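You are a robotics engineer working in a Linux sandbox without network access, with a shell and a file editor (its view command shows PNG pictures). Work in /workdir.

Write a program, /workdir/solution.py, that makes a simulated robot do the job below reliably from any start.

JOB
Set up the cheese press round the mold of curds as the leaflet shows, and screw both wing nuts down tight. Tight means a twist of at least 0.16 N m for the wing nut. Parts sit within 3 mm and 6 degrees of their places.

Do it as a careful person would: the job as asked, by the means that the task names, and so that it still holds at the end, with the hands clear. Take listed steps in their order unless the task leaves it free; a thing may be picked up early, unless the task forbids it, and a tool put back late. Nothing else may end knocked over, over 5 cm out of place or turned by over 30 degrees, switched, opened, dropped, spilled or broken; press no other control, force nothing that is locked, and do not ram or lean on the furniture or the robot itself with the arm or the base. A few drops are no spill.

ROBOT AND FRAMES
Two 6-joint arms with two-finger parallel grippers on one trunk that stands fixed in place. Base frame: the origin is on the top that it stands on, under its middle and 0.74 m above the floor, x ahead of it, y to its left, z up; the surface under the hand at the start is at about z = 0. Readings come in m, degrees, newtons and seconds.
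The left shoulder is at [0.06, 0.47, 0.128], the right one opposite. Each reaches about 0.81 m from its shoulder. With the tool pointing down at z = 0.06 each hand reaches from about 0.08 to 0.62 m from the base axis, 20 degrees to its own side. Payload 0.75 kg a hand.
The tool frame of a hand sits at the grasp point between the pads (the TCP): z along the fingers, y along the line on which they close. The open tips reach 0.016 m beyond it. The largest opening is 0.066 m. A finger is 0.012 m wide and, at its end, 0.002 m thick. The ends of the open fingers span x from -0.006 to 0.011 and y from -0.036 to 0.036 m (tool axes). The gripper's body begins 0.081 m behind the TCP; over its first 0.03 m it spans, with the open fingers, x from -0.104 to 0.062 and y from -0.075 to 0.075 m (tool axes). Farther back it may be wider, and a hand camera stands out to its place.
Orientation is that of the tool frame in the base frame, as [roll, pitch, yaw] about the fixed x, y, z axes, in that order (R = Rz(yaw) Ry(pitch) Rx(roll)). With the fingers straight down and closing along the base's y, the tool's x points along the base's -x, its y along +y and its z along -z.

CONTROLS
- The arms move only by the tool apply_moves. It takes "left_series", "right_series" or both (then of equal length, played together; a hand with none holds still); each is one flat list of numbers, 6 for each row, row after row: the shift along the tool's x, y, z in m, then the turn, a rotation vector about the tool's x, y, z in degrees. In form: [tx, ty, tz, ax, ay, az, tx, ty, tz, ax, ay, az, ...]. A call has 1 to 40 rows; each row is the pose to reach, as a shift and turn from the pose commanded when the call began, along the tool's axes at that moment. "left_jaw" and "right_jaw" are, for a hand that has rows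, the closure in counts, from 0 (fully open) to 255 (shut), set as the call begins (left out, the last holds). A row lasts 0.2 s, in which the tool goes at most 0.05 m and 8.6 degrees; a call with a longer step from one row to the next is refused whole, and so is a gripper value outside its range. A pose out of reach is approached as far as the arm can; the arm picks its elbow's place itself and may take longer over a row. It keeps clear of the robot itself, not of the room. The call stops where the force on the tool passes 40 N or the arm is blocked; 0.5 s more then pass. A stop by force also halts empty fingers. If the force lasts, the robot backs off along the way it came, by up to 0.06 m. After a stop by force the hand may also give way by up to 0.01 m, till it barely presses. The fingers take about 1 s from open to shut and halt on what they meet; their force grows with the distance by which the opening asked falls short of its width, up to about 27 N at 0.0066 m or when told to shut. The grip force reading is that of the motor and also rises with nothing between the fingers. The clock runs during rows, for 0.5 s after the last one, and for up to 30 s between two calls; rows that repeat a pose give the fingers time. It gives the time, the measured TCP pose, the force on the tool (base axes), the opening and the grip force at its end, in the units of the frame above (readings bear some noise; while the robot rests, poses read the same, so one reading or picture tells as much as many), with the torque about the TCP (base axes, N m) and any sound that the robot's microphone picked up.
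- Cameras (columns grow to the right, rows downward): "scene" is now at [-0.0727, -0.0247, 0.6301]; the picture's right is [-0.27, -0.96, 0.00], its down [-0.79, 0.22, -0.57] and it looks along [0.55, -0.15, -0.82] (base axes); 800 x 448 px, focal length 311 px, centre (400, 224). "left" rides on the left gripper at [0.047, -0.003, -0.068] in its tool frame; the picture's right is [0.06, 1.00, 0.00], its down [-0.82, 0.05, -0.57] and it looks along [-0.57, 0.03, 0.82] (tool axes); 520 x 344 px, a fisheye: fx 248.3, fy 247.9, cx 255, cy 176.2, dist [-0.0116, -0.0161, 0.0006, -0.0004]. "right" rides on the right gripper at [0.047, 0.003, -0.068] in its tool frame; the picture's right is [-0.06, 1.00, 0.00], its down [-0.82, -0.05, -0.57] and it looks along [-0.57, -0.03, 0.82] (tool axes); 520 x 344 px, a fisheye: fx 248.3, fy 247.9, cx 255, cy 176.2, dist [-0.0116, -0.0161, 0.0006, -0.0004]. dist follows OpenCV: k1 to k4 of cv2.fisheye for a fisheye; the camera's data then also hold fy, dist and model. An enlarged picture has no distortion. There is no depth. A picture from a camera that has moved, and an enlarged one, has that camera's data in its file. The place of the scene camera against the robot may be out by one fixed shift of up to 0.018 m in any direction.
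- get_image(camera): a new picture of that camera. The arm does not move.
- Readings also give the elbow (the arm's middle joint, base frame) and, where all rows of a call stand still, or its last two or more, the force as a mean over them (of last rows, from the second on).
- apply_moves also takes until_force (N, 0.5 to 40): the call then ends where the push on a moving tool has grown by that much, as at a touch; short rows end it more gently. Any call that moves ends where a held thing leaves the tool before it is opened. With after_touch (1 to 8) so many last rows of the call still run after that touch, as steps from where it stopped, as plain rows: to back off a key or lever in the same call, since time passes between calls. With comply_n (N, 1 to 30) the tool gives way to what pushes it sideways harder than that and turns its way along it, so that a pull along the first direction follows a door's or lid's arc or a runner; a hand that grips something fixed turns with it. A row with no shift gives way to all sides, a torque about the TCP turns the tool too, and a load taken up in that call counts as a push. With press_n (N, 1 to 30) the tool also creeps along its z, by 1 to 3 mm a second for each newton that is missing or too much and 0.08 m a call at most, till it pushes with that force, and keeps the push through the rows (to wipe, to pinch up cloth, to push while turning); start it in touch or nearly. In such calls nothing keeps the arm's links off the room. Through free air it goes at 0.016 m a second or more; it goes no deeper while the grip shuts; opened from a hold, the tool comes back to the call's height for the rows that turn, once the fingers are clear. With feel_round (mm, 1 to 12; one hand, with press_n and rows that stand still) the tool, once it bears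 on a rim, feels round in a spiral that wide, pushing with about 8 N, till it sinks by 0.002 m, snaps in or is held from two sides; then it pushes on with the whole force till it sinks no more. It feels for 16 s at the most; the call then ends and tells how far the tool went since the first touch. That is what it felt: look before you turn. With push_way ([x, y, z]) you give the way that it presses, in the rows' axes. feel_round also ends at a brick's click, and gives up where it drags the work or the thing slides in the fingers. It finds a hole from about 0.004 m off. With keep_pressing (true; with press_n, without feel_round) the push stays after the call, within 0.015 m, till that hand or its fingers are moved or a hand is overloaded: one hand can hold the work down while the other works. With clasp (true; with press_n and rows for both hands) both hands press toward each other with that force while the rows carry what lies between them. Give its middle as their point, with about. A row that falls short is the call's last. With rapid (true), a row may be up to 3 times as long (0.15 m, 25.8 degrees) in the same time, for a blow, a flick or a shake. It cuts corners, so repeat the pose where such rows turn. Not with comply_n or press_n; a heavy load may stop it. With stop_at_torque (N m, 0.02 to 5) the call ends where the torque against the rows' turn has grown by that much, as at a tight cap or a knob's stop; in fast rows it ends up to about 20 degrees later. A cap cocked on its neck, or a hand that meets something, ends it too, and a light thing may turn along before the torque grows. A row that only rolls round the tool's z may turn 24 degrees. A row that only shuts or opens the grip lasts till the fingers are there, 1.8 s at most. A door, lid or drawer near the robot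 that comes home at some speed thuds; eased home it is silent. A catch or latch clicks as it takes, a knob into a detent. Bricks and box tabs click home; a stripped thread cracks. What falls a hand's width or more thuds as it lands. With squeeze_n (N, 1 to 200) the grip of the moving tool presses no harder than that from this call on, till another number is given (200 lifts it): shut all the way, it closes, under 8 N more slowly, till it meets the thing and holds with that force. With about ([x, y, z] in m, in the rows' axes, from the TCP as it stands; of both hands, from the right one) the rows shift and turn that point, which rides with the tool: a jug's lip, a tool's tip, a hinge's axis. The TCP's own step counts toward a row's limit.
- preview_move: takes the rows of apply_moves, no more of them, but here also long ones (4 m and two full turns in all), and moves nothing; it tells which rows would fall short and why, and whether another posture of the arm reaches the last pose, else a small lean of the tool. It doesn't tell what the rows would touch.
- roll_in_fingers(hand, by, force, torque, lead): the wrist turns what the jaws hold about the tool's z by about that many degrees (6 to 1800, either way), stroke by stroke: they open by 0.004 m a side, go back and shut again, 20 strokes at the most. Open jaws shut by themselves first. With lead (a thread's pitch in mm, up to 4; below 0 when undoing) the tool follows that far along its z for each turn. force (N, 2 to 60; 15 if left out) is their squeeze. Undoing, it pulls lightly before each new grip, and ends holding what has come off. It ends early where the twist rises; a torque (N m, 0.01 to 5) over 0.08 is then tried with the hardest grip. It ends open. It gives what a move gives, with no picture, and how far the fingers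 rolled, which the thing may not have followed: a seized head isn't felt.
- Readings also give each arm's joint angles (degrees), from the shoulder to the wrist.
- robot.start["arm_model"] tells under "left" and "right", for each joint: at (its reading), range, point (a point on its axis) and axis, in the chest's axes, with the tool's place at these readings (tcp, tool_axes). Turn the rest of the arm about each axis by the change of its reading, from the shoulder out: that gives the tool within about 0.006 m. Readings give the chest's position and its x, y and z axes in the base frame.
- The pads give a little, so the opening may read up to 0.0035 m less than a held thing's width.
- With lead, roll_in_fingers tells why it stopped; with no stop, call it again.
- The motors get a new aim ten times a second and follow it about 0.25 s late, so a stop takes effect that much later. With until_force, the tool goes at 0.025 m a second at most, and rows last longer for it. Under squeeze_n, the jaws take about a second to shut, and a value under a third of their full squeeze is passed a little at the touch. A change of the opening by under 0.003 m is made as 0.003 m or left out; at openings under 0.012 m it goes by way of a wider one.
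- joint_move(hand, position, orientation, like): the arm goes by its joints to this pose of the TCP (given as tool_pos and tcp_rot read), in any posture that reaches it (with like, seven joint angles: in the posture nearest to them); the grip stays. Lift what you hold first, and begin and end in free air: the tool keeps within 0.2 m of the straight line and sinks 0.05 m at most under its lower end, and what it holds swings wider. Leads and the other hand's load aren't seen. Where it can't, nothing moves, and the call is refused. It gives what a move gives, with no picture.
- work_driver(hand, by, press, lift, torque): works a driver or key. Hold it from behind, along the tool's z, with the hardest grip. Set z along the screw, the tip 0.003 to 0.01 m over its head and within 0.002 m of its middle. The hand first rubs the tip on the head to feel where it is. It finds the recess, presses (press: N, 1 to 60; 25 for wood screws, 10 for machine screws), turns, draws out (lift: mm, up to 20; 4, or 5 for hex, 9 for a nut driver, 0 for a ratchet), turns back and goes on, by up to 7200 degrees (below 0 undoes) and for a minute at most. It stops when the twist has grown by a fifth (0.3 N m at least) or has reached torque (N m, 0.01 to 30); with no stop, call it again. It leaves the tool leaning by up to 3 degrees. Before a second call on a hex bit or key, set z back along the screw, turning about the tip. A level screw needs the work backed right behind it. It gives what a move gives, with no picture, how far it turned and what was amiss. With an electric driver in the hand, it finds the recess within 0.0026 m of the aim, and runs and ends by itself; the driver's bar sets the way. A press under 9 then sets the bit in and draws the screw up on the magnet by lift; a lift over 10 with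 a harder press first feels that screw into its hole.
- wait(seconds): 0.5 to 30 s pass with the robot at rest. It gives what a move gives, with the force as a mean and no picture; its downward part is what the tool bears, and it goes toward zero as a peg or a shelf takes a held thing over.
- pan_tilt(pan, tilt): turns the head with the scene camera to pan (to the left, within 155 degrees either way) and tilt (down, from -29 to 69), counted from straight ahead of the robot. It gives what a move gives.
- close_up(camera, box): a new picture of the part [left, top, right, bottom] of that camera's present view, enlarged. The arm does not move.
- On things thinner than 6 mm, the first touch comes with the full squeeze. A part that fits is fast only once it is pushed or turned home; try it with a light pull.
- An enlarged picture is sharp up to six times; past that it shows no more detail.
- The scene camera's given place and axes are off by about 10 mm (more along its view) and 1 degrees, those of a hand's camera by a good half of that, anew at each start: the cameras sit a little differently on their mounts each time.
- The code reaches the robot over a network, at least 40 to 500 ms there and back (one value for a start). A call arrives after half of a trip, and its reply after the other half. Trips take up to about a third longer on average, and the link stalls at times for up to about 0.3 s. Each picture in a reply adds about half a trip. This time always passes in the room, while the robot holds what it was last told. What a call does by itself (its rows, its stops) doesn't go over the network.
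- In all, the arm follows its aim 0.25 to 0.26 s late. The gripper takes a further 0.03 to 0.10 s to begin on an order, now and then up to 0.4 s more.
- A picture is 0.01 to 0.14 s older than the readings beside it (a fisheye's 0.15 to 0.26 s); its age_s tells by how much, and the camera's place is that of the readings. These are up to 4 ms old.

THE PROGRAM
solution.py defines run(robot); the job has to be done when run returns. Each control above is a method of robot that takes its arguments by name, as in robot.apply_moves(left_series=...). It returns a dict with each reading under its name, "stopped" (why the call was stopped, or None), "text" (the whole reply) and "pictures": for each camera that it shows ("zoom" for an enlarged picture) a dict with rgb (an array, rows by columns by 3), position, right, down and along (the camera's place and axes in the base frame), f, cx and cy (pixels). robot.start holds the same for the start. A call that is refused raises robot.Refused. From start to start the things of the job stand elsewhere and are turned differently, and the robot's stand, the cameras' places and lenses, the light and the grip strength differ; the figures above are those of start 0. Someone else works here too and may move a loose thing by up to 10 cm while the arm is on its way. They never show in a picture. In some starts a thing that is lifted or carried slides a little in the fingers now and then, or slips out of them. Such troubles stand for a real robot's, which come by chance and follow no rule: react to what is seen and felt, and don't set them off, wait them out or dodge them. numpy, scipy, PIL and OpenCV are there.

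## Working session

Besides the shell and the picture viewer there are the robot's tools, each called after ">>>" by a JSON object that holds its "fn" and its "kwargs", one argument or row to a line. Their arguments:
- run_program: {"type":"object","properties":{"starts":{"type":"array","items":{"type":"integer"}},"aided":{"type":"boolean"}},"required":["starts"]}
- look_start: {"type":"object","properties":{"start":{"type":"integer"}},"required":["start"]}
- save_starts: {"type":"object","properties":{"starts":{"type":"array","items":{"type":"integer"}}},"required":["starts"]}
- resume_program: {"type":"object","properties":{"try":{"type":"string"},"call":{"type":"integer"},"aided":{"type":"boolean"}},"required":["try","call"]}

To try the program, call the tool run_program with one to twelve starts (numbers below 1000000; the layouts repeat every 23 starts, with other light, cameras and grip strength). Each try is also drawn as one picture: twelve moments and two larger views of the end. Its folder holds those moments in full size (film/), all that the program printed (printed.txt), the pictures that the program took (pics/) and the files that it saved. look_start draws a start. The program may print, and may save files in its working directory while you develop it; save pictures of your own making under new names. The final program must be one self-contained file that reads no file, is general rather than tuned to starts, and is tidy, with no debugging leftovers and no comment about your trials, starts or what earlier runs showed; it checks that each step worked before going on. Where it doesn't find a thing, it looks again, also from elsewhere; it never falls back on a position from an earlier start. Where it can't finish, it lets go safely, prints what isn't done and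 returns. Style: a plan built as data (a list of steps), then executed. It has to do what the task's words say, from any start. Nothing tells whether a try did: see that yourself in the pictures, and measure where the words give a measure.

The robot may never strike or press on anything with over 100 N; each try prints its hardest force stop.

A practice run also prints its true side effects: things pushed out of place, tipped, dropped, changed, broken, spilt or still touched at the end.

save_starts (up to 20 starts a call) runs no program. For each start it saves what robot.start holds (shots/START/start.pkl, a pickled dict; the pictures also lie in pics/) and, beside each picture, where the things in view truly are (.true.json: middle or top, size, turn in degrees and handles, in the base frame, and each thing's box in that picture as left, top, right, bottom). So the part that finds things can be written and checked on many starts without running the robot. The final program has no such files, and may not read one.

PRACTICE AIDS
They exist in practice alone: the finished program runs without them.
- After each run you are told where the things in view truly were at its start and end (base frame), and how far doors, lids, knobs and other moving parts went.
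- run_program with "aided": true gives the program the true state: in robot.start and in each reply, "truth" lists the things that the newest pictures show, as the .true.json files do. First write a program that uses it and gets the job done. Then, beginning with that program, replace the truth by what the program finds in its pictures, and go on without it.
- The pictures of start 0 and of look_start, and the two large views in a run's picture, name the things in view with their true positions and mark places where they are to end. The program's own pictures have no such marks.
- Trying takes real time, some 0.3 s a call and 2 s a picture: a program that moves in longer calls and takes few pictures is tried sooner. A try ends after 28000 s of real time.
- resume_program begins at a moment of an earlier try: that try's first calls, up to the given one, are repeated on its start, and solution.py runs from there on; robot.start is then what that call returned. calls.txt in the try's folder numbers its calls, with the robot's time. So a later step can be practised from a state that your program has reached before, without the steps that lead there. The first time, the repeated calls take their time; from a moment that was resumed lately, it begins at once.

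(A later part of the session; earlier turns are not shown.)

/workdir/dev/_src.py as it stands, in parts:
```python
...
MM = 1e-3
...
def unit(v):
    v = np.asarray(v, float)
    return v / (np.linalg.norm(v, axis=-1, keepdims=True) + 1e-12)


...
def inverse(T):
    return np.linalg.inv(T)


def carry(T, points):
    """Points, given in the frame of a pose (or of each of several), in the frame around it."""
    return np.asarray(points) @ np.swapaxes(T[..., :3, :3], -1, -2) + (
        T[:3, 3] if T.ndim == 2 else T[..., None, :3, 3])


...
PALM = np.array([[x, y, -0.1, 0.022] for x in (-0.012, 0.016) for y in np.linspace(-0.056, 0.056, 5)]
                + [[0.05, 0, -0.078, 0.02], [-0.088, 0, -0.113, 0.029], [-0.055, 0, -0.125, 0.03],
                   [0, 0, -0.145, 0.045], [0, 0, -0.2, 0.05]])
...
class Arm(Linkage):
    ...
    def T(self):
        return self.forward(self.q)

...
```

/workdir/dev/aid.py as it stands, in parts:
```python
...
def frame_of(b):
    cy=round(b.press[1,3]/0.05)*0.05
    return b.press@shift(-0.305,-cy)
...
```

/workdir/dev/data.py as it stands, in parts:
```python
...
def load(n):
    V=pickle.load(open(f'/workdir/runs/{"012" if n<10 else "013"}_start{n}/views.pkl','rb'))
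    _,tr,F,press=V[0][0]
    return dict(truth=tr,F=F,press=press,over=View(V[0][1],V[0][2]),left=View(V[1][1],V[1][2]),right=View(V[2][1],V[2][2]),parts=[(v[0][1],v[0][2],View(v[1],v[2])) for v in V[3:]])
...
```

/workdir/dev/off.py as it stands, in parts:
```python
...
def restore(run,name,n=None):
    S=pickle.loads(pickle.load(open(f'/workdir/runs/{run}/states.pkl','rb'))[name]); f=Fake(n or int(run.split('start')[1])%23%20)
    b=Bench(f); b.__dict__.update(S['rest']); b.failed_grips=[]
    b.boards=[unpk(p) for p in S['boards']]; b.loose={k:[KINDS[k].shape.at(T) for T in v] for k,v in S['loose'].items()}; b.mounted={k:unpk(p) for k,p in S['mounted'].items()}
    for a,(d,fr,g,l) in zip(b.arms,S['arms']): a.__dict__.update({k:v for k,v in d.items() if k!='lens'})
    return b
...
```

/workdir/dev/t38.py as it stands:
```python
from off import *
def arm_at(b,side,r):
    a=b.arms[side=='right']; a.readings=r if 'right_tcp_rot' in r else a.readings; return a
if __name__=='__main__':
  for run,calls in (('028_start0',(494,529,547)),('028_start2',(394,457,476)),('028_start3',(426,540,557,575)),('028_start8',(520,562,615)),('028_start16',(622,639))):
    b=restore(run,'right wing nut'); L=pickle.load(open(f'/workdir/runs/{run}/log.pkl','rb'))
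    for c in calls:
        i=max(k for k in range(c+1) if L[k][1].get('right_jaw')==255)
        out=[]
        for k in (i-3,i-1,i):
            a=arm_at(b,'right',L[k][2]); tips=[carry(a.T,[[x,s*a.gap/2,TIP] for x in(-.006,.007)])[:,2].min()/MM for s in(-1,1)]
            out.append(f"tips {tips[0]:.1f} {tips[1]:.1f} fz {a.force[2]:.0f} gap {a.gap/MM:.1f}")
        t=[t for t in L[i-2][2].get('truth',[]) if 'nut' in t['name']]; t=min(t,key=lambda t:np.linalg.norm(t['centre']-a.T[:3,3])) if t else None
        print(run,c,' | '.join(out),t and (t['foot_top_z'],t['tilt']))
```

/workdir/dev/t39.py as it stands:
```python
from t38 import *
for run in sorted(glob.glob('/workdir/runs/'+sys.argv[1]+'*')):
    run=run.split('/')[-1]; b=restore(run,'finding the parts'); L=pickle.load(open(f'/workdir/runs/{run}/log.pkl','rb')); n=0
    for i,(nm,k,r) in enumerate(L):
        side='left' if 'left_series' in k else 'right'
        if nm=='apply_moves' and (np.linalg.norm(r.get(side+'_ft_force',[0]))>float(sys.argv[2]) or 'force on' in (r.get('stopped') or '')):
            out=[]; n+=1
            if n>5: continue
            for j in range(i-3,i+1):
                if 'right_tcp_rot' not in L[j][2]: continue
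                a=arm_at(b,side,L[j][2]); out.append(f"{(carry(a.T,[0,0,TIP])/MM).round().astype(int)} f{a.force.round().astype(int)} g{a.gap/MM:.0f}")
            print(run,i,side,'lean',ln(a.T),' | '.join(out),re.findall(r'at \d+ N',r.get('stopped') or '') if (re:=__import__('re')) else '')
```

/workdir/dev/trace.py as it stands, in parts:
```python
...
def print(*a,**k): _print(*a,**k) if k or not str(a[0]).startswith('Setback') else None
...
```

```bash
cd /workdir; for s in 4 6 3; do echo == $s; grep -E "SETBACK|RESULT| move |seen" runs/029_start$s/trace.txt | cut -c1-210 | head -70; done; cat t39.py t38.py; cat dev/off.py
```

```text
== 4
[69]  seen nut 0.79 [ 244.07 -438.3    17.73] tilt 90.1 roll 18 err [-0.87  0.23 -1.27]
[74]  move right cost 3.34 width 14 open 24 gripcost 0.20 lean 13 53 to [ 301.51 -375.65   13.92] 30 0.6 s G:wing
[87] SETBACK the part is not seen in the fingers ['_run_module_as_main', '_run_code', '<module>', 'run', 'main', 'take', 'check_load']
[90] SETBACK the right arm was stopped: stopped in row 3 (right hand): the held thing left the tool; the commanded pose is now the measured one ['<module>', 'run', 'main', 'recover', 'clear_hands', 'put_back', 
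[100]  seen nut 0.77 [ 276.27 -427.76   18.16] tilt 90.8 roll -18 err [-0.69 -0.14 -0.84]
[100] RESULT W45 r18 lean 13/53 t30 gc0.2 !!the part is not seen in the fingers t91
[100]  move right cost 2.64 width 13 open 23 gripcost 0.20 lean 26 37 to [ 150.   -135.85    3.92] 30 0.4 s G:wing
[109] SETBACK the right arm was stopped: stopped in row 7 (right hand): the held thing left the tool; the commanded pose is now the measured one ['_run_module_as_main', '_run_code', '<module>', 'run', 'main', '
[119]  seen nut 0.81 [ 208.55 -332.07   20.98] tilt 0.6 roll -1 err [-0.66 -0.63 -0.02]
[119] RESULT W32 r-18 lean 26/37 t30 gc0.2 gap 12.4 ang 31 off -4 at [18.  4. 18.] !!e held thing left the tool UP
[119]  move right cost 4.85 width 42 open 56 gripcost 0.40 lean 45 45 to [145.85 -29.87   8.88] 90 0.5 s G:tips
[149]  seen nut 0.80 [138.07 -34.98   8.04] tilt 93.1 roll 19 err [ 0.09  0.28 -0.96]
[149] RESULT lay r-1 lean 45/45 t90 gc0.4 gap 40.8 ang 2 off -0 at [ 0. -3. 17.] gap 40.8 t93
[149]  move right cost 3.09 width 14 open 24 gripcost 0.20 lean 20 49 to [ 147.07 -135.07    3.92] 30 0.5 s G:wing
[173]  seen nut 0.82 [ 158.14 -136.32   11.78] tilt 1.2 roll -1 err [0.42 0.99 0.78]
[173] RESULT W58 r19 lean 20/49 t30 gc0.2 gap 14.4 ang 57 off -2 at [14. -2. 13.] gap 12.0 UP
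[173]  move right cost 5.21 width 13 open 23 gripcost 1.40 lean 57 40 to [ 308.27 -361.73   18.88] 90 0.3 s G:wing
[183] SETBACK the fingers missed the part ['_run_module_as_main', '_run_code', '<module>', 'run', 'main', 'take']
[192]  seen nut 0.76 [ 218.57 -352.75   17.68] tilt 90.9 roll 19 err [-0.59 -0.28 -1.32]
[192] RESULT lay r-1 lean 57/40 t90 gc1.4 !!the fingers missed the part t91
[192]  move right cost 2.88 width 14 open 24 gripcost 0.20 lean 22 42 to [ 294.15 -370.     13.92] 30 0.6 s G:wing
[213]  seen nut 0.84 [ 294.62 -369.59   21.32] tilt 0.4 roll -0 err [-0.5   0.07  0.32]
[213] RESULT W45 r19 lean 22/42 t30 gc0.2 gap 13.6 ang 43 off -2 at [17. -2. 16.] gap 13.6 UP
[217]  move right cost 5.48 width 42 open 56 gripcost 0.40 lean 53 38 to [ 308.27 -361.73   18.88] 90 0.7 s G:tips
[244]  seen nut 0.75 [137.7  -77.52   9.19] tilt 90.1 roll 19 err [-0.17 -0.26  0.19]
[244] RESULT lay r-0 lean 53/38 t90 gc0.4 gap 40.8 ang 1 off -6 at [ 0. -2. 16.] gap 40.8 t90
[244]  move right cost 2.55 width 13 open 23 gripcost 0.00 lean 19 44 to [ 295.86 -365.86   13.92] 30 0.1 s G:wing
[253] SETBACK the right arm was stopped: stopped in row 6 (right hand): the held thing left the tool; the commanded pose is now the measured one ['_run_module_as_main', '_run_code', '<module>', 'run', 'main', '
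[264]  seen nut 0.76 [ 238.31 -156.55    8.67] tilt 86.6 roll -20 err [-0.36 -0.03 -0.33]
[264] RESULT W32 r19 lean 19/44 t30 gc0.0 gap 10.0 ang 19 off 7 at [16. -3. 15.] !!e held thing left the tool t87
[264]  no move 0.2
[264]  move right cost 2.99 width 13 open 23 gripcost 1.00 lean 3 20 to [ 308.27 -361.73   18.88] 90 3.3 s G:hub
[290]  seen nut 0.80 [ 302.19 -371.41   18.11] tilt 91.2 roll -18 err [ 0.08 -0.73 -0.89]
[290] RESULT lay r-20 lean 3/20 t90 gc1.0 gap 12.4 ang -89 off -0 at [ 2. -7.  6.] gap 12.4 t91
[290]  move right cost 3.10 width 14 open 24 gripcost 0.20 lean 12 51 to [ 297.07 -375.07   13.92] 30 0.4 s G:wing
[315]  seen nut 0.86 [ 297.54 -375.74   21.28] tilt 0.5 roll 0 err [-0.56 -0.07  0.28]
[315] RESULT W58 r-18 lean 12/51 t30 gc0.2 gap 14.4 ang 59 off 0 at [18.  3. 15.] gap 14.4 UP
[315]  move right cost 4.28 width 42 open 56 gripcost 0.40 lean 45 45 to [ 308.27 -361.73   18.88] 90 0.6 s G:tips
[341]  seen nut 0.81 [ 303.34 -370.24   17.99] tilt 91.7 roll -18 err [-0.77 -0.55 -1.01]
[341] RESULT lay r0 lean 45/45 t90 gc0.4 gap 40.8 ang 1 off 0 at [ 0. -2. 16.] gap 40.8 t92
[341]  move right cost 2.89 width 14 open 24 gripcost 0.00 lean 16 47 to [ 298.49 -364.35   13.92] 30 0.2 s G:wing
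[360]  seen nut 0.79 [ 295.72 -383.39   18.73] tilt 91.9 roll 19 err [-0.36 -0.72 -0.27]
[360] RESULT W45 r-18 lean 16/47 t30 gc0.0 gap 8.8 ang 59 off -20 at [20.  3. 14.] gap 8.8 t92
[360]  move right cost 2.59 width 13 open 23 gripcost 0.00 lean 27 37 to [ 295.86 -365.86   13.92] 30 0.2 s G:wing
[385]  seen nut 0.79 [ 312.14 -375.81   18.24] tilt 91.7 roll -19 err [ 0.04 -0.1  -0.76]
[385] RESULT W32 r19 lean 27/37 t30 gc0.0 gap 12.0 ang 24 off -0 at [16. -1. 13.] gap 10.4 t92
[385]  move right cost 3.14 width 14 open 24 gripcost 0.20 lean 18 49 to [ 297.07 -375.07   13.92] 30 0.6 s G:wing
[410]  seen nut 0.81 [ 297.79 -375.34   20.77] tilt 1.1 roll -1 err [-0.31 -0.67 -0.23]
[410] RESULT W58 r-19 lean 18/49 t30 gc0.2 gap 14.4 ang 59 off -2 at [17.  1. 16.] gap 14.4 UP
[410]  move right cost 5.10 width 13 open 23 gripcost 1.40 lean 56 40 to [ 311.3  -366.97   18.88] 90 0.5 s G:wing
[421] SETBACK the fingers missed the part ['_run_module_as_main', '_run_code', '<module>', 'run', 'main', 'take']
[430]  seen nut 0.83 [ 290.75 -376.07   21.49] tilt 4.0 roll -4 err [-0.35 -0.41  0.49]
[430] RESULT lay r-1 lean 56/40 t90 gc1.4 !!the fingers missed the part UP
[430]  move right cost 6.68 width 13 open 23 gripcost 1.40 lean 54 40 to [140.   -68.3    8.88] 90 0.8 s G:wing
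[455]  seen nut 0.79 [141.1  -76.02   7.99] tilt 90.6 roll -18 err [ 0.23  0.25 -1.01]
[455] RESULT lay r-4 lean 54/40 t90 gc1.4 gap 9.6 ang 24 off 6 at [20.  1. 19.] gap 9.2 t91
[455]  move right cost 2.82 width 14 open 24 gripcost 0.20 lean 22 42 to [ 300.   -364.15   13.92] 30 0.2 s G:wing
[480]  seen nut 0.80 [ 294.93 -380.9    18.71] tilt 91.2 roll 19 err [-0.15 -0.24 -0.29]
[480] RESULT W45 r-18 lean 22/42 t30 gc0.2 gap 8.8 ang 59 off -17 at [20.  1. 15.] gap 8.8 t91
[480]  move right cost 2.76 width 13 open 23 gripcost 0.00 lean 20 44 to [ 295.86 -365.86   13.92] 30 0.4 s G:wing
[503]  seen nut 0.83 [ 295.33 -366.47   21.5 ] tilt 4.8 roll -5 err [0.21 0.2  0.5 ]
[503] RESULT W32 r19 lean 20/44 t30 gc0.0 gap 10.0 ang 18 off 4 at [16. -3. 17.] gap 9.6 UP
[503]  move right cost 4.64 width 13 open 23 gripcost 1.40 lean 54 40 to [ 308.27 -361.73   18.88] 90 0.7 s G:wing
[510] SETBACK the right arm was stopped: stopped in row 3 (right hand): the held thing left the tool; the commanded pose is now the measured one ['_run_code', '<module>', 'run', 'main', 'take', 'lift', 'slide']
[520]  seen nut 0.83 [ 308.04 -351.62   20.74] tilt 0.8 roll -0 err [-0.12  0.08 -0.26]
[520] RESULT lay r-5 lean 54/40 t90 gc1.4 !!e held thing left the tool UP
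[520]  move right cost 4.92 width 42 open 56 gripcost 0.40 lean 44 45 to [ 311.7  -370.     18.88] 90 0.7 s G:tips
[546]  seen nut 0.72 [ 299.35 -368.6    18.11] tilt 91.5 roll 18 err [ 0.23 -0.93 -0.89]
[546] RESULT lay r-0 lean 44/45 t90 gc0.4 gap 40.8 ang 1 off -0 at [ 0. -2. 16.] gap 40.8 t92
[546]  move right cost 3.12 width 14 open 24 gripcost 0.00 lean 12 51 to [ 301.51 -375.65   13.92] 30 0.5 s G:wing
== 6
[67]  seen nut 0.74 [ 184.82 -230.41    8.5 ] tilt 87.3 roll -1 err [-0.22 -0.18 -0.5 ]
[67]  move right cost 3.26 width 14 open 24 gripcost 0.20 lean 17 51 to [ 144.15 -130.      3.92] 30 0.7 s G:wing
[94]  seen nut 0.78 [ 141.24 -126.53   12.1 ] tilt 3.0 roll -1 err [0.03 0.45 1.1 ]
[94] RESULT W58 r-1 lean 17/51 t30 gc0.2 gap 14.3 ang 59 off 1 at [17.  0. 15.] gap 13.9 UP
[94]  move right cost 4.38 width 42 open 56 gripcost 0.40 lean 42 45 to [136.97 -68.7    8.88] 90 0.7 s G:tips
[120]  seen nut 0.75 [142.91 -79.     8.53] tilt 91.7 roll -19 err [ 0.54 -0.04 -0.47]
[120] RESULT lay r-1 lean 42/45 t90 gc0.4 gap 40.9 ang 0 off 0 at [ 0. -3. 17.] gap 40.9 t92
[120]  move right cost 2.66 width 13 open 23 gripcost 0.00 lean 20 44 to [ 144.15 -130.      3.92] 30 0.2 s G:wing
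[148]  seen nut 0.78 [ 160.35 -131.39    8.44] tilt 92.6 roll 19 err [ 0.06  0.25 -0.56]
[148] RESULT W32 r-19 lean 20/44 t30 gc0.0 gap 9.9 ang 18 off 5 at [16.  5. 15.] gap 9.9 t93
[148]  move right cost 2.93 width 14 open 24 gripcost 0.20 lean 17 47 to [ 147.07 -135.07    3.92] 30 0.4 s G:wing
[175]  seen nut 0.83 [ 145.5  -136.38   11.97] tilt 3.0 roll -3 err [0.11 0.53 0.97]
[175] RESULT W45 r19 lean 17/47 t30 gc0.2 gap 13.6 ang 44 off -2 at [16. -5. 15.] gap 13.6 UP
[175]  move right cost 3.94 width 42 open 56 gripcost 0.40 lean 45 45 to [145.85 -29.87   8.88] 90 0.5 s G:tips
[198]  seen nut 0.77 [142.86 -38.69   8.64] tilt 92.1 roll -19 err [ 0.19  0.26 -0.36]
[198] RESULT lay r-3 lean 45/45 t90 gc0.4 gap 40.9 ang 3 off 0 at [ 1.  1. 17.] gap 40.9 t92
[198]  move right cost 3.13 width 14 open 24 gripcost 0.20 lean 13 51 to [ 144.15 -130.      3.92] 30 0.4 s G:wing
[219]  seen nut 0.78 [ 139.97 -125.69   12.55] tilt 3.4 roll -1 err [-0.22  0.31  1.55]
[219] RESULT W58 r-19 lean 13/51 t30 gc0.2 gap 14.3 ang 59 off -1 at [17. -0. 16.] gap 14.3 UP
[219]  move right cost 4.78 width 13 open 23 gripcost 1.40 lean 54 40 to [ 153.03 -118.7     8.88] 90 0.8 s G:wing
[228] SETBACK the fingers missed the part ['_run_module_as_main', '_run_code', '<module>', 'run', 'main', 'take']
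[237]  seen nut 0.78 [ 172.78 -331.82    8.69] tilt 92.3 roll -1 err [-1.06  0.62 -0.31]
[237] RESULT lay r-1 lean 54/40 t90 gc1.4 !!the fingers missed the part t92
[237]  move right cost 3.13 width 13 open 23 gripcost 0.20 lean 21 44 to [ 297.07 -364.93   13.92] 30 0.3 s G:wing
[261]  seen nut 0.82 [ 304.62 -381.42   18.89] tilt 91.6 roll 19 err [-0.09 -0.27 -0.11]
[261] RESULT W32 r-1 lean 21/44 t30 gc0.2 gap 10.2 ang 16 off 2 at [16.  3. 15.] gap 10.2 t92
[261]  move right cost 2.79 width 14 open 24 gripcost 0.00 lean 23 42 to [ 364.15 -410.     13.92] 30 0.3 s G:wing
[288]  seen nut 0.83 [ 366.46 -412.11   22.11] tilt 0.9 roll -1 err [ 0.2  -0.05  1.11]
[288] RESULT W45 r19 lean 23/42 t30 gc0.0 gap 13.6 ang 43 off -1 at [17. -1. 16.] gap 13.6 UP
[288]  move right cost 4.26 width 42 open 56 gripcost 0.40 lean 45 45 to [ 381.7  -410.     18.88] 90 0.6 s G:tips
[314]  seen nut 0.79 [ 373.51 -412.78   17.96] tilt 87.8 roll -19 err [ 0.25 -0.83 -1.04]
[314] RESULT lay r-1 lean 45/45 t90 gc0.4 gap 40.9 ang 1 off 1 at [-0. -1. 15.] gap 40.9 t88
[314]  move right cost 2.95 width 14 open 24 gripcost 0.00 lean 15 49 to [ 367.07 -404.93   13.92] 30 0.6 s G:wing
[340]  seen nut 0.82 [ 367.74 -403.58   21.86] tilt 0.9 roll -1 err [-0.37 -0.55  0.86]
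[340] RESULT W58 r-19 lean 15/49 t30 gc0.0 gap 14.6 ang 59 off -0 at [16.  2. 14.] gap 14.3 UP
[340]  move right cost 8.74 width 42 open 56 gripcost 4.00 lean 52 38 to [136.97 -28.7    8.88] 90 0.8 s G:scoop
[367]  seen nut 0.75 [137.21 -37.29   8.75] tilt 92.4 roll 19 err [ 0.59 -0.24 -0.25]
[367] RESULT lay r-1 lean 52/38 t90 gc4.0 gap 40.9 ang -0 off -0 at [ 0. -6. 19.] gap 40.9 t92
[367]  move right cost 2.69 width 13 open 23 gripcost 0.00 lean 28 37 to [ 367.07 -404.93   13.92] 30 0.1 s G:wing
[391]  seen nut 0.81 [ 368.12 -405.53   21.7 ] tilt 2.1 roll 2 err [-0.02 -0.49  0.7 ]
[391] RESULT W32 r19 lean 28/37 t30 gc0.0 gap 12.1 ang 28 off -3 at [18. -2. 20.] gap 12.1 UP
[391]  move right cost 4.76 width 42 open 56 gripcost 0.40 lean 44 45 to [ 381.7  -410.     18.88] 90 0.5 s G:tips
[397] SETBACK the right hand is held back ['<module>', 'run', 'main', 'take', 'align']
[406]  seen nut 0.82 [ 367.89 -405.35   21.06] tilt 0.9 roll 0 err [-0.25 -0.32  0.06]
[406] RESULT lay r2 lean 44/45 t90 gc0.4 !!the right hand is held back UP
[406]  move right cost 4.85 width 42 open 56 gripcost 0.40 lean 44 45 to [ 381.7  -410.     18.88] 90 0.6 s G:tips
[433]  seen nut 0.76 [ 300.86 -371.92   18.29] tilt 91.5 roll -19 err [ 0.32 -0.71 -0.71]
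[433] RESULT lay r0 lean 44/45 t90 gc0.4 gap 40.9 ang 1 off -0 at [ 0.  3. 17.] gap 40.9 t91
[433]  move right cost 2.77 width 14 open 24 gripcost 0.00 lean 22 42 to [ 300.   -375.85   13.92] 30 0.4 s G:wing
[459]  seen nut 0.84 [ 301.16 -375.71   21.89] tilt 1.3 roll 1 err [-0.45 -0.51  0.89]
[459] RESULT W45 r-19 lean 22/42 t30 gc0.0 gap 13.9 ang 46 off -2 at [16.  5. 14.] gap 13.9 UP
[459]  move right cost 4.05 width 42 open 56 gripcost 0.40 lean 52 38 to [136.97 -28.7    8.88] 90 0.5 s G:tips
[486]  seen nut 0.71 [143.82 -38.65   8.37] tilt 90.7 roll 18 err [ 0.17 -0.72 -0.63]
[486] RESULT lay r1 lean 52/38 t90 gc0.4 gap 40.9 ang 0 off -5 at [ 0.  2. 16.] gap 40.9 t91
[486]  move right cost 3.12 width 14 open 24 gripcost 0.20 lean 18 49 to [ 367.07 -404.93   13.92] 30 1.0 s G:wing
[509]  seen nut 0.84 [ 367.71 -404.48   21.48] tilt 0.7 roll -1 err [-0.41 -0.45  0.48]
[509] RESULT W58 r18 lean 18/49 t30 gc0.2 gap 14.6 ang 58 off 0 at [18. -0. 15.] gap 13.9 UP
[509]  move right cost 9.23 width 42 open 56 gripcost 4.00 lean 53 38 to [145.85 -29.87   8.88] 90 0.8 s G:scoop
[524] SETBACK the fingers missed the part ['_run_module_as_main', '_run_code', '<module>', 'run', 'main', 'take']
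[533]  seen nut 0.84 [ 362.7  -404.62   21.19] tilt 1.2 roll 0 err [ 0.57 -0.48  0.19]
[533] RESULT lay r-1 lean 53/38 t90 gc4.0 !!the fingers missed the part UP
[533]  move right cost 4.36 width 42 open 56 gripcost 0.40 lean 46 45 to [ 381.7  -410.     18.88] 90 0.5 s G:tips
[560]  seen nut 0.78 [ 370.63 -407.3    18.8 ] tilt 91.1 roll 20 err [ 0.45 -0.3  -0.2 ]
[560] RESULT lay r0 lean 46/45 t90 gc0.4 gap 40.9 ang 0 off 0 at [ 0.  1. 17.] gap 40.9 t91
[560]  move right cost 2.73 width 13 open 23 gripcost 0.00 lean 20 44 to [ 364.35 -408.49   13.92] 30 0.3 s G:wing
[588]  seen nut 0.81 [ 362.47 -409.     20.79] tilt 0.2 roll -0 err [-0.72 -0.88 -0.21]
[588] RESULT W32 r20 lean 20/44 t30 gc0.0 gap 10.5 ang 15 off 3 at [16. -1. 16.] gap 10.2 UP
[588]  move right cost 4.20 width 42 open 56 gripcost 0.40 lean 52 38 to [136.97 -28.7    8.88] 90 0.5 s G:tips
[615]  seen nut 0.75 [143.59 -36.47   8.96] tilt 91.2 roll -19 err [-0.04  0.46 -0.04]
[615] RESULT lay r-0 lean 52/38 t90 gc0.4 gap 40.9 ang 0 off -3 at [ 0.  2. 15.] gap 40.9 t91
== 3
[61]  seen nut 0.78 [ 164.68 -405.96    7.52] tilt 91.4 roll -18 err [ 0.13  0.5  -1.48]
[61]  no move 0.2
[71]  move right cost 3.86 width 13 open 19 gripcost 1.00 lean 12 30 to [ 278.27 -261.73   18.88] 90 2.3 s G:hub
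[77] SETBACK the right arm cannot reach there ['take', 'align', 'slide', 'send', 'command']
[86]  seen nut 0.76 [ 164.58 -405.99    7.4 ] tilt 91.2 roll -19 err [ 0.03  0.47 -1.6 ]
[86] RESULT lay r-18 lean 12/30 t90 gc1.0 !!the right arm cannot reach there t91
[86]  no move 0.2
[95]  move right cost 3.91 width 13 open 19 gripcost 1.00 lean 11 30 to [ 278.27 -261.73   18.88] 90 2.5 s G:hub
[101] SETBACK the right arm cannot reach there ['take', 'align', 'slide', 'send', 'command']
[110]  seen nut 0.76 [ 164.76 -405.81    8.41] tilt 90.7 roll -19 err [ 0.21  0.65 -0.59]
[110] RESULT lay r-19 lean 11/30 t90 gc1.0 !!the right arm cannot reach there t91
[110]  no move 0.2
[143]  move right cost 2.74 width 13 open 23 gripcost 1.20 lean 19 20 to [ 388.27 -291.73   18.88] 90 2.2 s G:wing
[170]  seen nut 0.75 [ 383.65 -295.94   17.51] tilt 91.8 roll 18 err [ 0.42 -0.33 -1.49]
[170] RESULT lay r-19 lean 19/20 t90 gc1.2 gap 11.9 ang 23 off -5 at [18.  0. 20.] gap 9.0 t92
[170]  move right cost 3.82 width 14 open 24 gripcost 0.20 lean 23 42 to [ 374.93 -302.93   13.92] 30 0.7 s G:wing
[194]  seen nut 0.82 [ 373.   -302.49   21.05] tilt 0.7 roll -0 err [-0.07 -0.12  0.05]
[194] RESULT W45 r18 lean 23/42 t30 gc0.2 gap 13.3 ang 41 off -1 at [18. -0. 16.] gap 13.3 UP
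[194]  move right cost 7.50 width 13 open 23 gripcost 1.40 lean 56 40 to [143.03 -68.7    8.88] 90 0.4 s G:wing
[206] SETBACK the fingers missed the part ['_run_module_as_main', '_run_code', '<module>', 'run', 'main', 'take']
[215]  seen nut 0.84 [ 374.26 -309.56   21.48] tilt 0.6 roll 1 err [0.38 0.83 0.48]
[215] RESULT lay r-0 lean 56/40 t90 gc1.4 !!the fingers missed the part UP
[215]  move right cost 4.87 width 42 open 56 gripcost 0.40 lean 45 45 to [ 275.85 -259.87   18.88] 90 0.5 s G:tips
[237]  seen nut 0.78 [ 267.13 -267.07   18.23] tilt 91.4 roll 19 err [ 0.25 -0.23 -0.77]
[237] RESULT lay r1 lean 45/45 t90 gc0.4 gap 41.0 ang 1 off 0 at [ 0. -0. 16.] gap 41.0 t91
[237]  move right cost 2.78 width 13 open 23 gripcost 0.00 lean 20 44 to [ 374.35 -301.51   13.92] 30 0.3 s G:wing
[265]  seen nut 0.82 [ 372.87 -302.47   21.31] tilt 0.6 roll 0 err [-0.2  -0.1   0.31]
[265] RESULT W32 r19 lean 20/44 t30 gc0.0 gap 10.8 ang 19 off 2 at [16. -2. 15.] gap 10.4 UP
[265]  move right cost 5.58 width 42 open 56 gripcost 0.40 lean 44 45 to [ 275.85 -259.87   18.88] 90 0.7 s G:tips
[271] SETBACK the right hand is held back ['<module>', 'run', 'main', 'take', 'align']
[280]  seen nut 0.79 [ 372.79 -302.86   20.68] tilt 1.0 roll -1 err [-0.28 -0.49 -0.32]
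[280] RESULT lay r0 lean 44/45 t90 gc0.4 !!the right hand is held back UP
[280]  move right cost 5.37 width 42 open 56 gripcost 0.40 lean 45 45 to [ 275.85 -259.87   18.88] 90 0.7 s G:tips
[286] SETBACK the right hand is held back ['<module>', 'run', 'main', 'take', 'align']
[295]  seen nut 0.85 [ 372.88 -304.35   21.1 ] tilt 0.1 roll 0 err [-0.14  0.02  0.1 ]
[295] RESULT lay r-1 lean 45/45 t90 gc0.4 !!the right hand is held back UP
[295]  move right cost 6.75 width 13 open 23 gripcost 1.40 lean 57 40 to [ 278.27 -261.73   18.88] 90 0.4 s G:wing
[305] SETBACK the fingers missed the part ['_run_module_as_main', '_run_code', '<module>', 'run', 'main', 'take']
[314]  seen nut 0.81 [ 372.11 -307.4    20.98] tilt 2.9 roll 3 err [ 0.16 -0.05 -0.02]
[314] RESULT lay r0 lean 57/40 t90 gc1.4 !!the fingers missed the part UP
[314]  move right cost 4.54 width 42 open 56 gripcost 0.40 lean 52 38 to [145.85 -29.87   8.88] 90 0.6 s G:tips
[324] SETBACK the part sits too crookedly in the fingers ['_run_module_as_main', '_run_code', '<module>', 'run', 'main', 'insert', 'goal_for']
[355]  seen nut 0.83 [ 376.75 -309.92   21.04] tilt 0.2 roll 0 err [-0.12  0.55  0.04]
[355] RESULT lay r3 lean 52/38 t90 gc0.4 gap 41.0 ang -1 off -8 at [-0. -1. 15.] !!the part sits too crookedly in the fingers UP
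[355]  move right cost 4.77 width 42 open 56 gripcost 0.40 lean 53 38 to [ 275.85 -259.87   18.88] 90 0.7 s G:tips
[379]  seen nut 0.77 [ 272.51 -270.57   17.82] tilt 92.6 roll -18 err [-0.3  -0.59 -1.18]
[379] RESULT lay r0 lean 53/38 t90 gc0.4 gap 40.7 ang 0 off -0 at [ 0.  1. 16.] gap 40.7 t93
[379]  move right cost 3.17 width 14 open 24 gripcost 0.20 lean 20 49 to [ 265.86 -265.86   13.92] 30 0.7 s G:wing
[403]  seen nut 0.81 [ 266.2  -266.07   20.43] tilt 0.9 roll 1 err [ 0.3  -0.24 -0.57]
[403] RESULT W58 r-18 lean 20/49 t30 gc0.2 gap 14.4 ang 57 off 2 at [18.  1. 16.] gap 14.0 UP
[403]  move right cost 4.54 width 42 open 56 gripcost 0.40 lean 52 38 to [145.85 -29.87   8.88] 90 0.6 s G:tips
[429]  seen nut 0.77 [142.88 -39.29   7.79] tilt 90.9 roll -18 err [ 0.64 -0.46 -1.21]
[429] RESULT lay r1 lean 52/38 t90 gc0.4 gap 40.7 ang 1 off 1 at [ 0.  1. 15.] gap 40.7 t91
[429]  move right cost 2.98 width 14 open 24 gripcost 0.20 lean 15 47 to [ 264.93 -267.07   13.92] 30 0.6 s G:wing
[455]  seen nut 0.83 [ 264.64 -265.47   20.83] tilt 2.0 roll -2 err [ 0.71 -0.7  -0.17]
[455] RESULT W45 r-18 lean 15/47 t30 gc0.2 gap 11.9 ang 26 off 4 at [17.  0. 14.] gap 11.9 UP
[455]  move right cost 7.11 width 42 open 50 gripcost 1.00 lean 45 45 to [ 280.13 -264.15   18.88] 90 0.6 s G:tips
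[477]  seen nut 0.76 [ 270.6  -271.35   17.66] tilt 89.7 roll -18 err [-0.18 -0.41 -1.34]
[477] RESULT lay r-2 lean 45/45 t90 gc1.0 gap 41.0 ang -1 off 0 at [ 0. -1. 16.] gap 41.0 t90
[477]  move right cost 2.79 width 13 open 23 gripcost 0.20 lean 25 37 to [141.51 -85.65   3.92] 30 0.5 s G:wing
[502]  seen nut 0.81 [141.37 -88.05  10.85] tilt 0.1 roll 0 err [ 0.29 -0.24 -0.15]
[502] RESULT W32 r-18 lean 25/37 t30 gc0.2 gap 12.6 ang 31 off -5 at [18.  2. 19.] gap 12.6 UP
[502]  move right cost 8.86 width 42 open 56 gripcost 4.00 lean 53 38 to [ 275.85 -259.87   18.88] 90 0.8 s G:scoop
[511] SETBACK the right arm was stopped: stopped in row 3 (right hand): the held thing left the tool; the commanded pose is now the measured one ['_run_code', '<module>', 'run', 'main', 'take', 'lift', 'slide']
[522]  seen nut 0.81 [142.34 -87.69  11.87] tilt 2.3 roll 1 err [0.26 0.15 0.87]
[522] RESULT lay r0 lean 53/38 t90 gc4.0 !!e held thing left the tool UP
[522]  no move 0.8
[526]  seen nut 0.77 [ 134.13 -150.72    8.21] tilt 89.1 roll -1 err [ 0.54 -0.07 -0.79]
[526]  move right cost 3.30 width 14 open 24 gripcost 0.20 lean 19 47 to [ 264.93 -267.07   13.92] 30 0.8 s G:wing
[549]  seen nut 0.83 [ 264.28 -265.69   21.01] tilt 0.1 roll 0 err [0.38 0.08 0.01]
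from data import *
def restore(run,name,n=None):
    S=pickle.loads(pickle.load(open(f'/workdir/runs/{run}/states.pkl','rb'))[name]); f=Fake(n or int(run.split('start')[1])%23%20)
    b=Bench(f); b.__dict__.update(S['rest']); b.failed_grips=[]
    b.boards=[unpk(p) for p in S['boards']]; b.loose={k:[KINDS[k].shape.at(T) for T in v] for k,v in S['loose'].items()}; b.mounted={k:unpk(p) for k,p in S['mounted'].items()}
    for a,(d,fr,g,l) in zip(b.arms,S['arms']): a.__dict__.update({k:v for k,v in d.items() if k!='lens'})
    return b
def case(run,name,call):
    b=restore(run,name); r=[r for r in records(run) if r['tag']=='seen' and r['call']==call][0]; k=r['body'][0]
    body=upright(KINDS[k].shape.at(r['result'])); b.loose[k]=[body]+[x for x in b.loose[k] if np.linalg.norm(x.centre-body.centre)>.03 and x.centre[0]<.5]
    return b,body,seat(b,[s for s in PLAN if s.name==name][0])
ln=lambda T:round(np.arccos(-T[2,2])/DEG)
def show(m,place): return f"{m.arm.side[0].upper()} lean {ln(m.body.T@m.grip.T)}/{ln(m.goal@m.grip.T)} w{m.grip.width/MM:.0f} open {m.grip.opening/MM:.0f} gc {m.grip.cost:.1f} cost {m.cost:.1f} "+('PLACE' if m.place is place else f'@{(m.goal[:2,3]/MM).round()} tilt {tilt(m.goal)/DEG:.0f}')cat: t39.py: No such file or directory
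cat: t38.py: No such file or directory
```

```bash
cd /workdir/dev; cat t39.py t38.py data.py | cut -c1-260; python3 t39.py 029 25 | cut -c1-220 | head -60
```

```text
from t38 import *
for run in sorted(glob.glob('/workdir/runs/'+sys.argv[1]+'*')):
    run=run.split('/')[-1]; b=restore(run,'finding the parts'); L=pickle.load(open(f'/workdir/runs/{run}/log.pkl','rb')); n=0
    for i,(nm,k,r) in enumerate(L):
        side='left' if 'left_series' in k else 'right'
        if nm=='apply_moves' and (np.linalg.norm(r.get(side+'_ft_force',[0]))>float(sys.argv[2]) or 'force on' in (r.get('stopped') or '')):
            out=[]; n+=1
            if n>5: continue
            for j in range(i-3,i+1):
                if 'right_tcp_rot' not in L[j][2]: continue
                a=arm_at(b,side,L[j][2]); out.append(f"{(carry(a.T,[0,0,TIP])/MM).round().astype(int)} f{a.force.round().astype(int)} g{a.gap/MM:.0f}")
            print(run,i,side,'lean',ln(a.T),' | '.join(out),re.findall(r'at \d+ N',r.get('stopped') or '') if (re:=__import__('re')) else '')
from off import *
def arm_at(b,side,r):
    a=b.arms[side=='right']; a.readings=r if 'right_tcp_rot' in r else a.readings; return a
if __name__=='__main__':
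  for run,calls in (('028_start0',(494,529,547)),('028_start2',(394,457,476)),('028_start3',(426,540,557,575)),('028_start8',(520,562,615)),('028_start16',(622,639))):
    b=restore(run,'right wing nut'); L=pickle.load(open(f'/workdir/runs/{run}/log.pkl','rb'))
    for c in calls:
        i=max(k for k in range(c+1) if L[k][1].get('right_jaw')==255)
        out=[]
        for k in (i-3,i-1,i):
            a=arm_at(b,'right',L[k][2]); tips=[carry(a.T,[[x,s*a.gap/2,TIP] for x in(-.006,.007)])[:,2].min()/MM for s in(-1,1)]
            out.append(f"tips {tips[0]:.1f} {tips[1]:.1f} fz {a.force[2]:.0f} gap {a.gap/MM:.1f}")
        t=[t for t in L[i-2][2].get('truth',[]) if 'nut' in t['name']]; t=min(t,key=lambda t:np.linalg.norm(t['centre']-a.T[:3,3])) if t else None
        print(run,c,' | '.join(out),t and (t['foot_top_z'],t['tilt']))
from lib import *
def load(n):
    V=pickle.load(open(f'/workdir/runs/{"012" if n<10 else "013"}_start{n}/views.pkl','rb'))
    _,tr,F,press=V[0][0]
    return dict(truth=tr,F=F,press=press,over=View(V[0][1],V[0][2]),left=View(V[1][1],V[1][2]),right=View(V[2][1],V[2][2]),parts=[(v[0][1],v[0][2],View(v[1],v[2])) for v in V[3:]])
def u8(v): return np.clip(v.rgb,0,255).astype(np.uint8)
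B={'pan':PAN,'mold':MOLD,'follower':FOLLOWER,'pusher':PUSHER,'bar':BAR,'collar':COLLAR,'nut':NUT}
def tkind(t): return [k for k in B if k in t['name']][0]
def true_body(t,F,sg=1):
    b=B[tkind(t)]
    R=turn('z',t['yaw']*DEG)@turn('x',sg*t['tilt']*DEG)
    return b.at(F@pose(position=t['centre'])@R@pose(position=-b.middle))
def unpk(p):
    k,T,half=p
    if k in KINDS: return KINDS[k].shape.at(T)
    if k!='fingers': return globals()[k].at(T)
    return fingers(max(2*(half[1]-.03),0)).at(T)
def unview(v):
    p,T,sc,*w=v; p=dict(p); p['rgb']=cv2.imdecode(p['jpg'],1); return View(p,T,w[0] if w else None,[unpk(s) for s in sc])
def records(run): return pickle.load(open(f'/workdir/runs/{run}/views.pkl','rb'))
def truth_near(r,name,centre):
    c=[t for t in r['truth'] or [] if name in t['name']]
    return min(c,key=lambda t:np.linalg.norm(carry(r['F'],t['centre'])-centre)) if c else NoneTraceback (most recent call last):
  File "/workdir/dev/t39.py", line 3, in <module>
    run=run.split('/')[-1]; b=restore(run,'finding the parts'); L=pickle.load(open(f'/workdir/runs/{run}/log.pkl','rb')); n=0
                              ~~~~~~~^^^^^^^^^^^^^^^^^^^^^^^^^
  File "/workdir/dev/off.py", line 3, in restore
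    S=pickle.loads(pickle.load(open(f'/workdir/runs/{run}/states.pkl','rb'))[name]); f=Fake(n or int(run.split('start')[1])%23%20)
                   ~~~~~~~~~~~~~~~~~~~~~~~~~~~~~~~~~~~~~~~~~~~~~~~~~~~~~~~~~^^^^^^
KeyError: 'finding the parts'
```

```bash
cd /workdir/dev; sed -i "s/b=restore(run,'finding the parts')/b=restore(run,'sv' if run[:3]=='029' else 'finding the parts')/" t39.py; python3 t39.py 029 22 | cut -c1-240 | head -70
```

```text
029_start1 210 right lean 6 [ 375 -410   18] f[1 0 2] g13 | [ 375 -410   15] f[-1 -1  6] g13 | [ 375 -410   14] f[-4 -2 16] g13 | [ 375 -409   14] f[-6 -1 22] g13 []
029_start15 653 right lean 17 [ 306 -378   15] f[-1 -1  8] g10 | [ 306 -379   14] f[-1 -2  9] g10 | [ 307 -380   13] f[-1 -5 15] g10 | [ 308 -379   13] f[-5 -5 21] g10 []
029_start3 271 right lean 47 [ 348 -308   51] f[0 1 2] g55 | [ 382 -291   37] f[-1  2 17] g55 | [ 382 -292   37] f[ 1  6 35] g55 []
029_start4 691 right lean 46 [ 315 -398   48] f[0 0 2] g56 | [ 317 -399   52] f[ 1  0 -3] g56 | [ 311 -370   34] f[-8 -2 30] g55 []
029_start4 692 right lean 46 [ 317 -399   52] f[ 1  0 -3] g56 | [ 311 -370   34] f[-8 -2 30] g55 | [ 307 -369   32] f[-3  0  5] g56 ['at 57 N']
029_start4 707 right lean 44 [ 315 -398   51] f[1 0 2] g56 | [ 309 -367   30] f[-4  2 18] g56 | [ 304 -368   27] f[-10   5  30] g55 []
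029_start4 722 right lean 45 [ 314 -400   50] f[2 0 2] g56 | [ 315 -397   51] f[-3  0  2] g56 | [ 308 -366   31] f[-7  0 26] g55 []
029_start4 723 right lean 45 [ 315 -397   51] f[-3  0  2] g56 | [ 308 -366   31] f[-7  0 26] g55 | [ 303 -367   29] f[-4  0  4] g56 ['at 44 N']
029_start6 396 right lean 45 [ 362 -425  100] f[ 5 -1 -2] g56 | [ 378 -429   51] f[ 1 -1  3] g56 | [ 366 -397   32] f[-3  1 27] g57 []
029_start6 397 right lean 45 [ 378 -429   51] f[ 1 -1  3] g56 | [ 366 -397   32] f[-3  1 27] g57 | [ 367 -398   32] f[-13   7  35] g57 []
029_start6 794 right lean 19 [ 361 -398   16] f[-9 -1  8] g9 | [ 362 -397   14] f[-3  0 16] g9 | [ 362 -397   14] f[-11   0  15] g9 | [ 363 -397   14] f[-9  0 24] g9 []
029_start7 371 right lean 58 [ 370 -307   31] f[-7 -3 12] g23 | [ 369 -307   30] f[-7 -4 20] g24 | [ 369 -308   29] f[-9 -4 23] g24 []
029_start7 372 right lean 58 [ 370 -307   31] f[-7 -3 12] g23 | [ 369 -307   30] f[-7 -4 20] g24 | [ 369 -308   29] f[-9 -4 23] g24 | [ 368 -308   29] f[-11  -4  27] g24 []
029_start7 373 right lean 58 [ 369 -307   30] f[-7 -4 20] g24 | [ 369 -308   29] f[-9 -4 23] g24 | [ 368 -308   29] f[-11  -4  27] g24 | [ 369 -308   29] f[-8 -4 25] g24 []
029_start7 374 right lean 58 [ 369 -308   29] f[-9 -4 23] g24 | [ 368 -308   29] f[-11  -4  27] g24 | [ 369 -308   29] f[-8 -4 25] g24 | [ 369 -309   28] f[-7 -5 28] g25 []
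029_start9 80 right lean 42 [ 378 -312   48] f[-2 -2  1] g14 | [ 374 -313   45] f[ 2  2 -3] g14 | [ 384 -309   41] f[ 0 -2 24] g14 []
029_start9 81 right lean 42 [ 374 -313   45] f[ 2  2 -3] g14 | [ 384 -309   41] f[ 0 -2 24] g14 | [ 384 -309   41] f[ 2 -2 37] g14 []
029_start9 82 right lean 42 [ 384 -309   41] f[ 0 -2 24] g14 | [ 384 -309   41] f[ 2 -2 37] g14 | [ 384 -309   40] f[ 2 -3 40] g14 []
029_start9 103 right lean 26 [ 256 -359   19] f[-2 -2  6] g13 | [ 255 -359   16] f[-1 -1  8] g11 | [ 256 -359   15] f[-3 -4 16] g11 | [ 256 -359   15] f[-5 -6 25] g11 []
```

```bash
cd /workdir/dev; cat > t41.py <<'E'
from t38 import *
for run,c in (('029_start3',271),('029_start4',691),('029_start4',707),('029_start6',396),('029_start7',372),('029_start9',81)):
    b=restore(run,'sv'); L=pickle.load(open(f'/workdir/runs/{run}/log.pkl','rb'))
    a=arm_at(b,'right',L[c][2]); T=a.T; print(run,c,'z axis',T[:3,2].round(2),'x axis',T[:3,0].round(2),'tcp',(T[:3,3]/MM).round(),'F',a.force,'tq',L[c][2]['right_ft_torque'])
    F=a.force; M=np.array(L[c][2]['right_ft_torque']); r=np.cross(F,M)/(F@F); print('   contact line point (tool axes)',(T[:3,:3].T@r/MM).round(),'dir',(T[:3,:3].T@unit(F)).round(2))
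    P=carry(T,PALM[:,:3]); print('   palm low',((P[:,2]-PALM[:,3])/MM).round())
    tr=[x[2]['truth'] for x in L[:c] if x[2].get('truth')]
    seen={}
    for t in sum(tr[-12:],[]): seen[t['name']]=t
    for t in seen.values():
        cc=carry(frame_of(b),t['centre']); loc=carry(inverse(T),cc)
        if np.linalg.norm(loc-[0,0,-.08])<.17: print('     ',t['name'],(cc/MM).round(),'tool',(loc/MM).round(),t.get('size'))
E
python3 t41.py
```

```text
029_start3 271 z axis [ 0.71  0.18 -0.68] x axis [0.65 0.22 0.73] tcp [ 371. -295.   48.] F [ 1.3  5.7 35.2] tq [-2.48, 1.46, -0.25]
   contact line point (tool axes) [-33.  54. -50.] dir [ 0.78 -0.1  -0.62]
   palm low [ 83.  84.  85.  86.  87. 103. 104. 105. 107. 108. 117.  31.  63. 101. 134.]Traceback (most recent call last):
  File "/workdir/dev/t41.py", line 11, in <module>
    cc=carry(frame_of(b),t['centre']); loc=carry(inverse(T),cc)
             ^^^^^^^^
NameError: name 'frame_of' is not defined. Did you mean: 'name_of'?
```

```bash
cd /workdir/dev; sed -i "s/^from t38 import \*/from t38 import *\ndef frame_of(b): return b.press@shift(-0.305,-round(b.press[1,3]\/0.05)*0.05)/" t41.py; python3 t41.py
```

```text
029_start3 271 z axis [ 0.71  0.18 -0.68] x axis [0.65 0.22 0.73] tcp [ 371. -295.   48.] F [ 1.3  5.7 35.2] tq [-2.48, 1.46, -0.25]
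   contact line point (tool axes) [-33.  54. -50.] dir [ 0.78 -0.1  -0.62]
   palm low [ 83.  84.  85.  86.  87. 103. 104. 105. 107. 108. 117.  31.  63. 101. 134.]
      follower disc [ 334. -210.   26.] tool [-20. -92.   4.] [0.092, 0.092, 0.032]
      pusher block [ 331. -375.   42.] tool [-47.  66. -38.] [0.042, 0.042, 0.05]
      wing nut [ 373. -302.   21.] tool [-19.   6.  19.] [0.042, 0.018, 0.023]
      blue peg board [ 348. -276.    9.] tool [-39. -27.  14.] [0.28, 0.33, 0.018]
029_start4 691 z axis [-0.25  0.67 -0.7 ] x axis [-0.33  0.62  0.71] tcp [ 315. -380.   45.] F [-8.2 -2.3 29.7] tq [-0.81, -1.62, -0.28]
   contact line point (tool axes) [-25.  36. -40.] dir [ 0.73 -0.21 -0.65]
   palm low [ 80.  82.  84.  86.  88. 100. 102. 104. 106. 108. 115.  31.  62. 101. 134.]
      pusher block [ 392. -429.   35.] tool [-62.  50. -45.] [0.042, 0.042, 0.05]
      blue peg board [ 351. -304.    9.] tool [10. 62. 68.] [0.28, 0.33, 0.018]
029_start4 707 z axis [-0.26  0.64 -0.72] x axis [-0.32  0.65  0.69] tcp [ 308. -378.   39.] F [-10.1   4.8  30.5] tq [-0.66, -1.99, 0.0]
   contact line point (tool axes) [-16.  45. -43.] dir [ 0.85 -0.18 -0.5 ]
   palm low [ 78.  80.  81.  82.  83.  98.  99. 100. 101. 102. 110.  31.  61.  98. 133.]
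      pusher block [ 393. -418.   41.] tool [-52.  61. -49.] [0.042, 0.042, 0.05]
      blue peg board [ 351. -304.    9.] tool [13. 69. 58.] [0.28, 0.33, 0.018]
029_start6 396 z axis [-0.26  0.66 -0.7 ] x axis [-0.24  0.66  0.71] tcp [ 370. -408.   44.] F [-3.4  1.2 27.4] tq [-1.78, 0.45, -0.3]
   contact line point (tool axes) [-39. -38. -40.] dir [ 0.76 -0.11 -0.64]
   palm low [ 84.  84.  83.  83.  83. 104. 104. 103. 103. 103. 114.  31.  62. 100. 134.]
      pusher block [ 371. -495.   35.] tool [-64. -30. -52.] [0.042, 0.042, 0.05]
      thrust collar [ 263. -488.   17.] tool [ -46. -128.   -7.] [0.022, 0.021, 0.014]
      wing nut [ 368. -405.   21.] tool [-14.  -1.  18.] [0.042, 0.018, 0.023]
      blue peg board [ 376. -363.    9.] tool [ 4. 22. 53.] [0.28, 0.33, 0.018]
029_start7 372 z axis [ 0.19  0.82 -0.53] x axis [-0.55  0.54  0.64] tcp [ 365. -321.   37.] F [-10.6  -4.4  27. ] tq [-0.73, -0.98, -0.45]
   contact line point (tool axes) [-28.  27. -22.] dir [ 0.7   0.19 -0.68]
   palm low [ 30.  46.  61.  77.  92.  48.  64.  79.  95. 110.  91.  13.  39.  70.  94.]
      pusher block [ 414. -363.   37.] tool [-50.  32. -25.] [0.042, 0.042, 0.05]
      thrust collar [ 280. -313.   17.] tool [ 38. -79.   1.] [0.022, 0.021, 0.014]
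      wing nut [ 384. -305.   21.] tool [-12.   9.  25.] [0.042, 0.018, 0.023]
      blue peg board [ 358. -265.    9.] tool [ 16. -12.  60.] [0.28, 0.33, 0.018]
029_start9 81 z axis [ 0.66 -0.11 -0.74] x axis [ 0.13 -0.96  0.26] tcp [ 374. -307.   52.] F [ 2.5 -1.7 37.3] tq [-0.09, 0.38, -0.09]
   contact line point (tool axes) [ 1.  8. -7.] dir [ 0.32 -0.65 -0.69]
   palm low [136. 119. 102.  84.  67. 143. 126. 109.  92.  75. 104.  84. 101. 115. 151.]
      follower disc [ 353. -309.   26.] tool [-8. 32.  6.] [0.092, 0.092, 0.032]
      wing nut [ 211. -388.   19.] tool [ 46. 163. -73.] [0.042, 0.018, 0.023]
      blue peg board [ 369. -363.    9.] tool [41. 46. 35.] [0.28, 0.33, 0.018]
```

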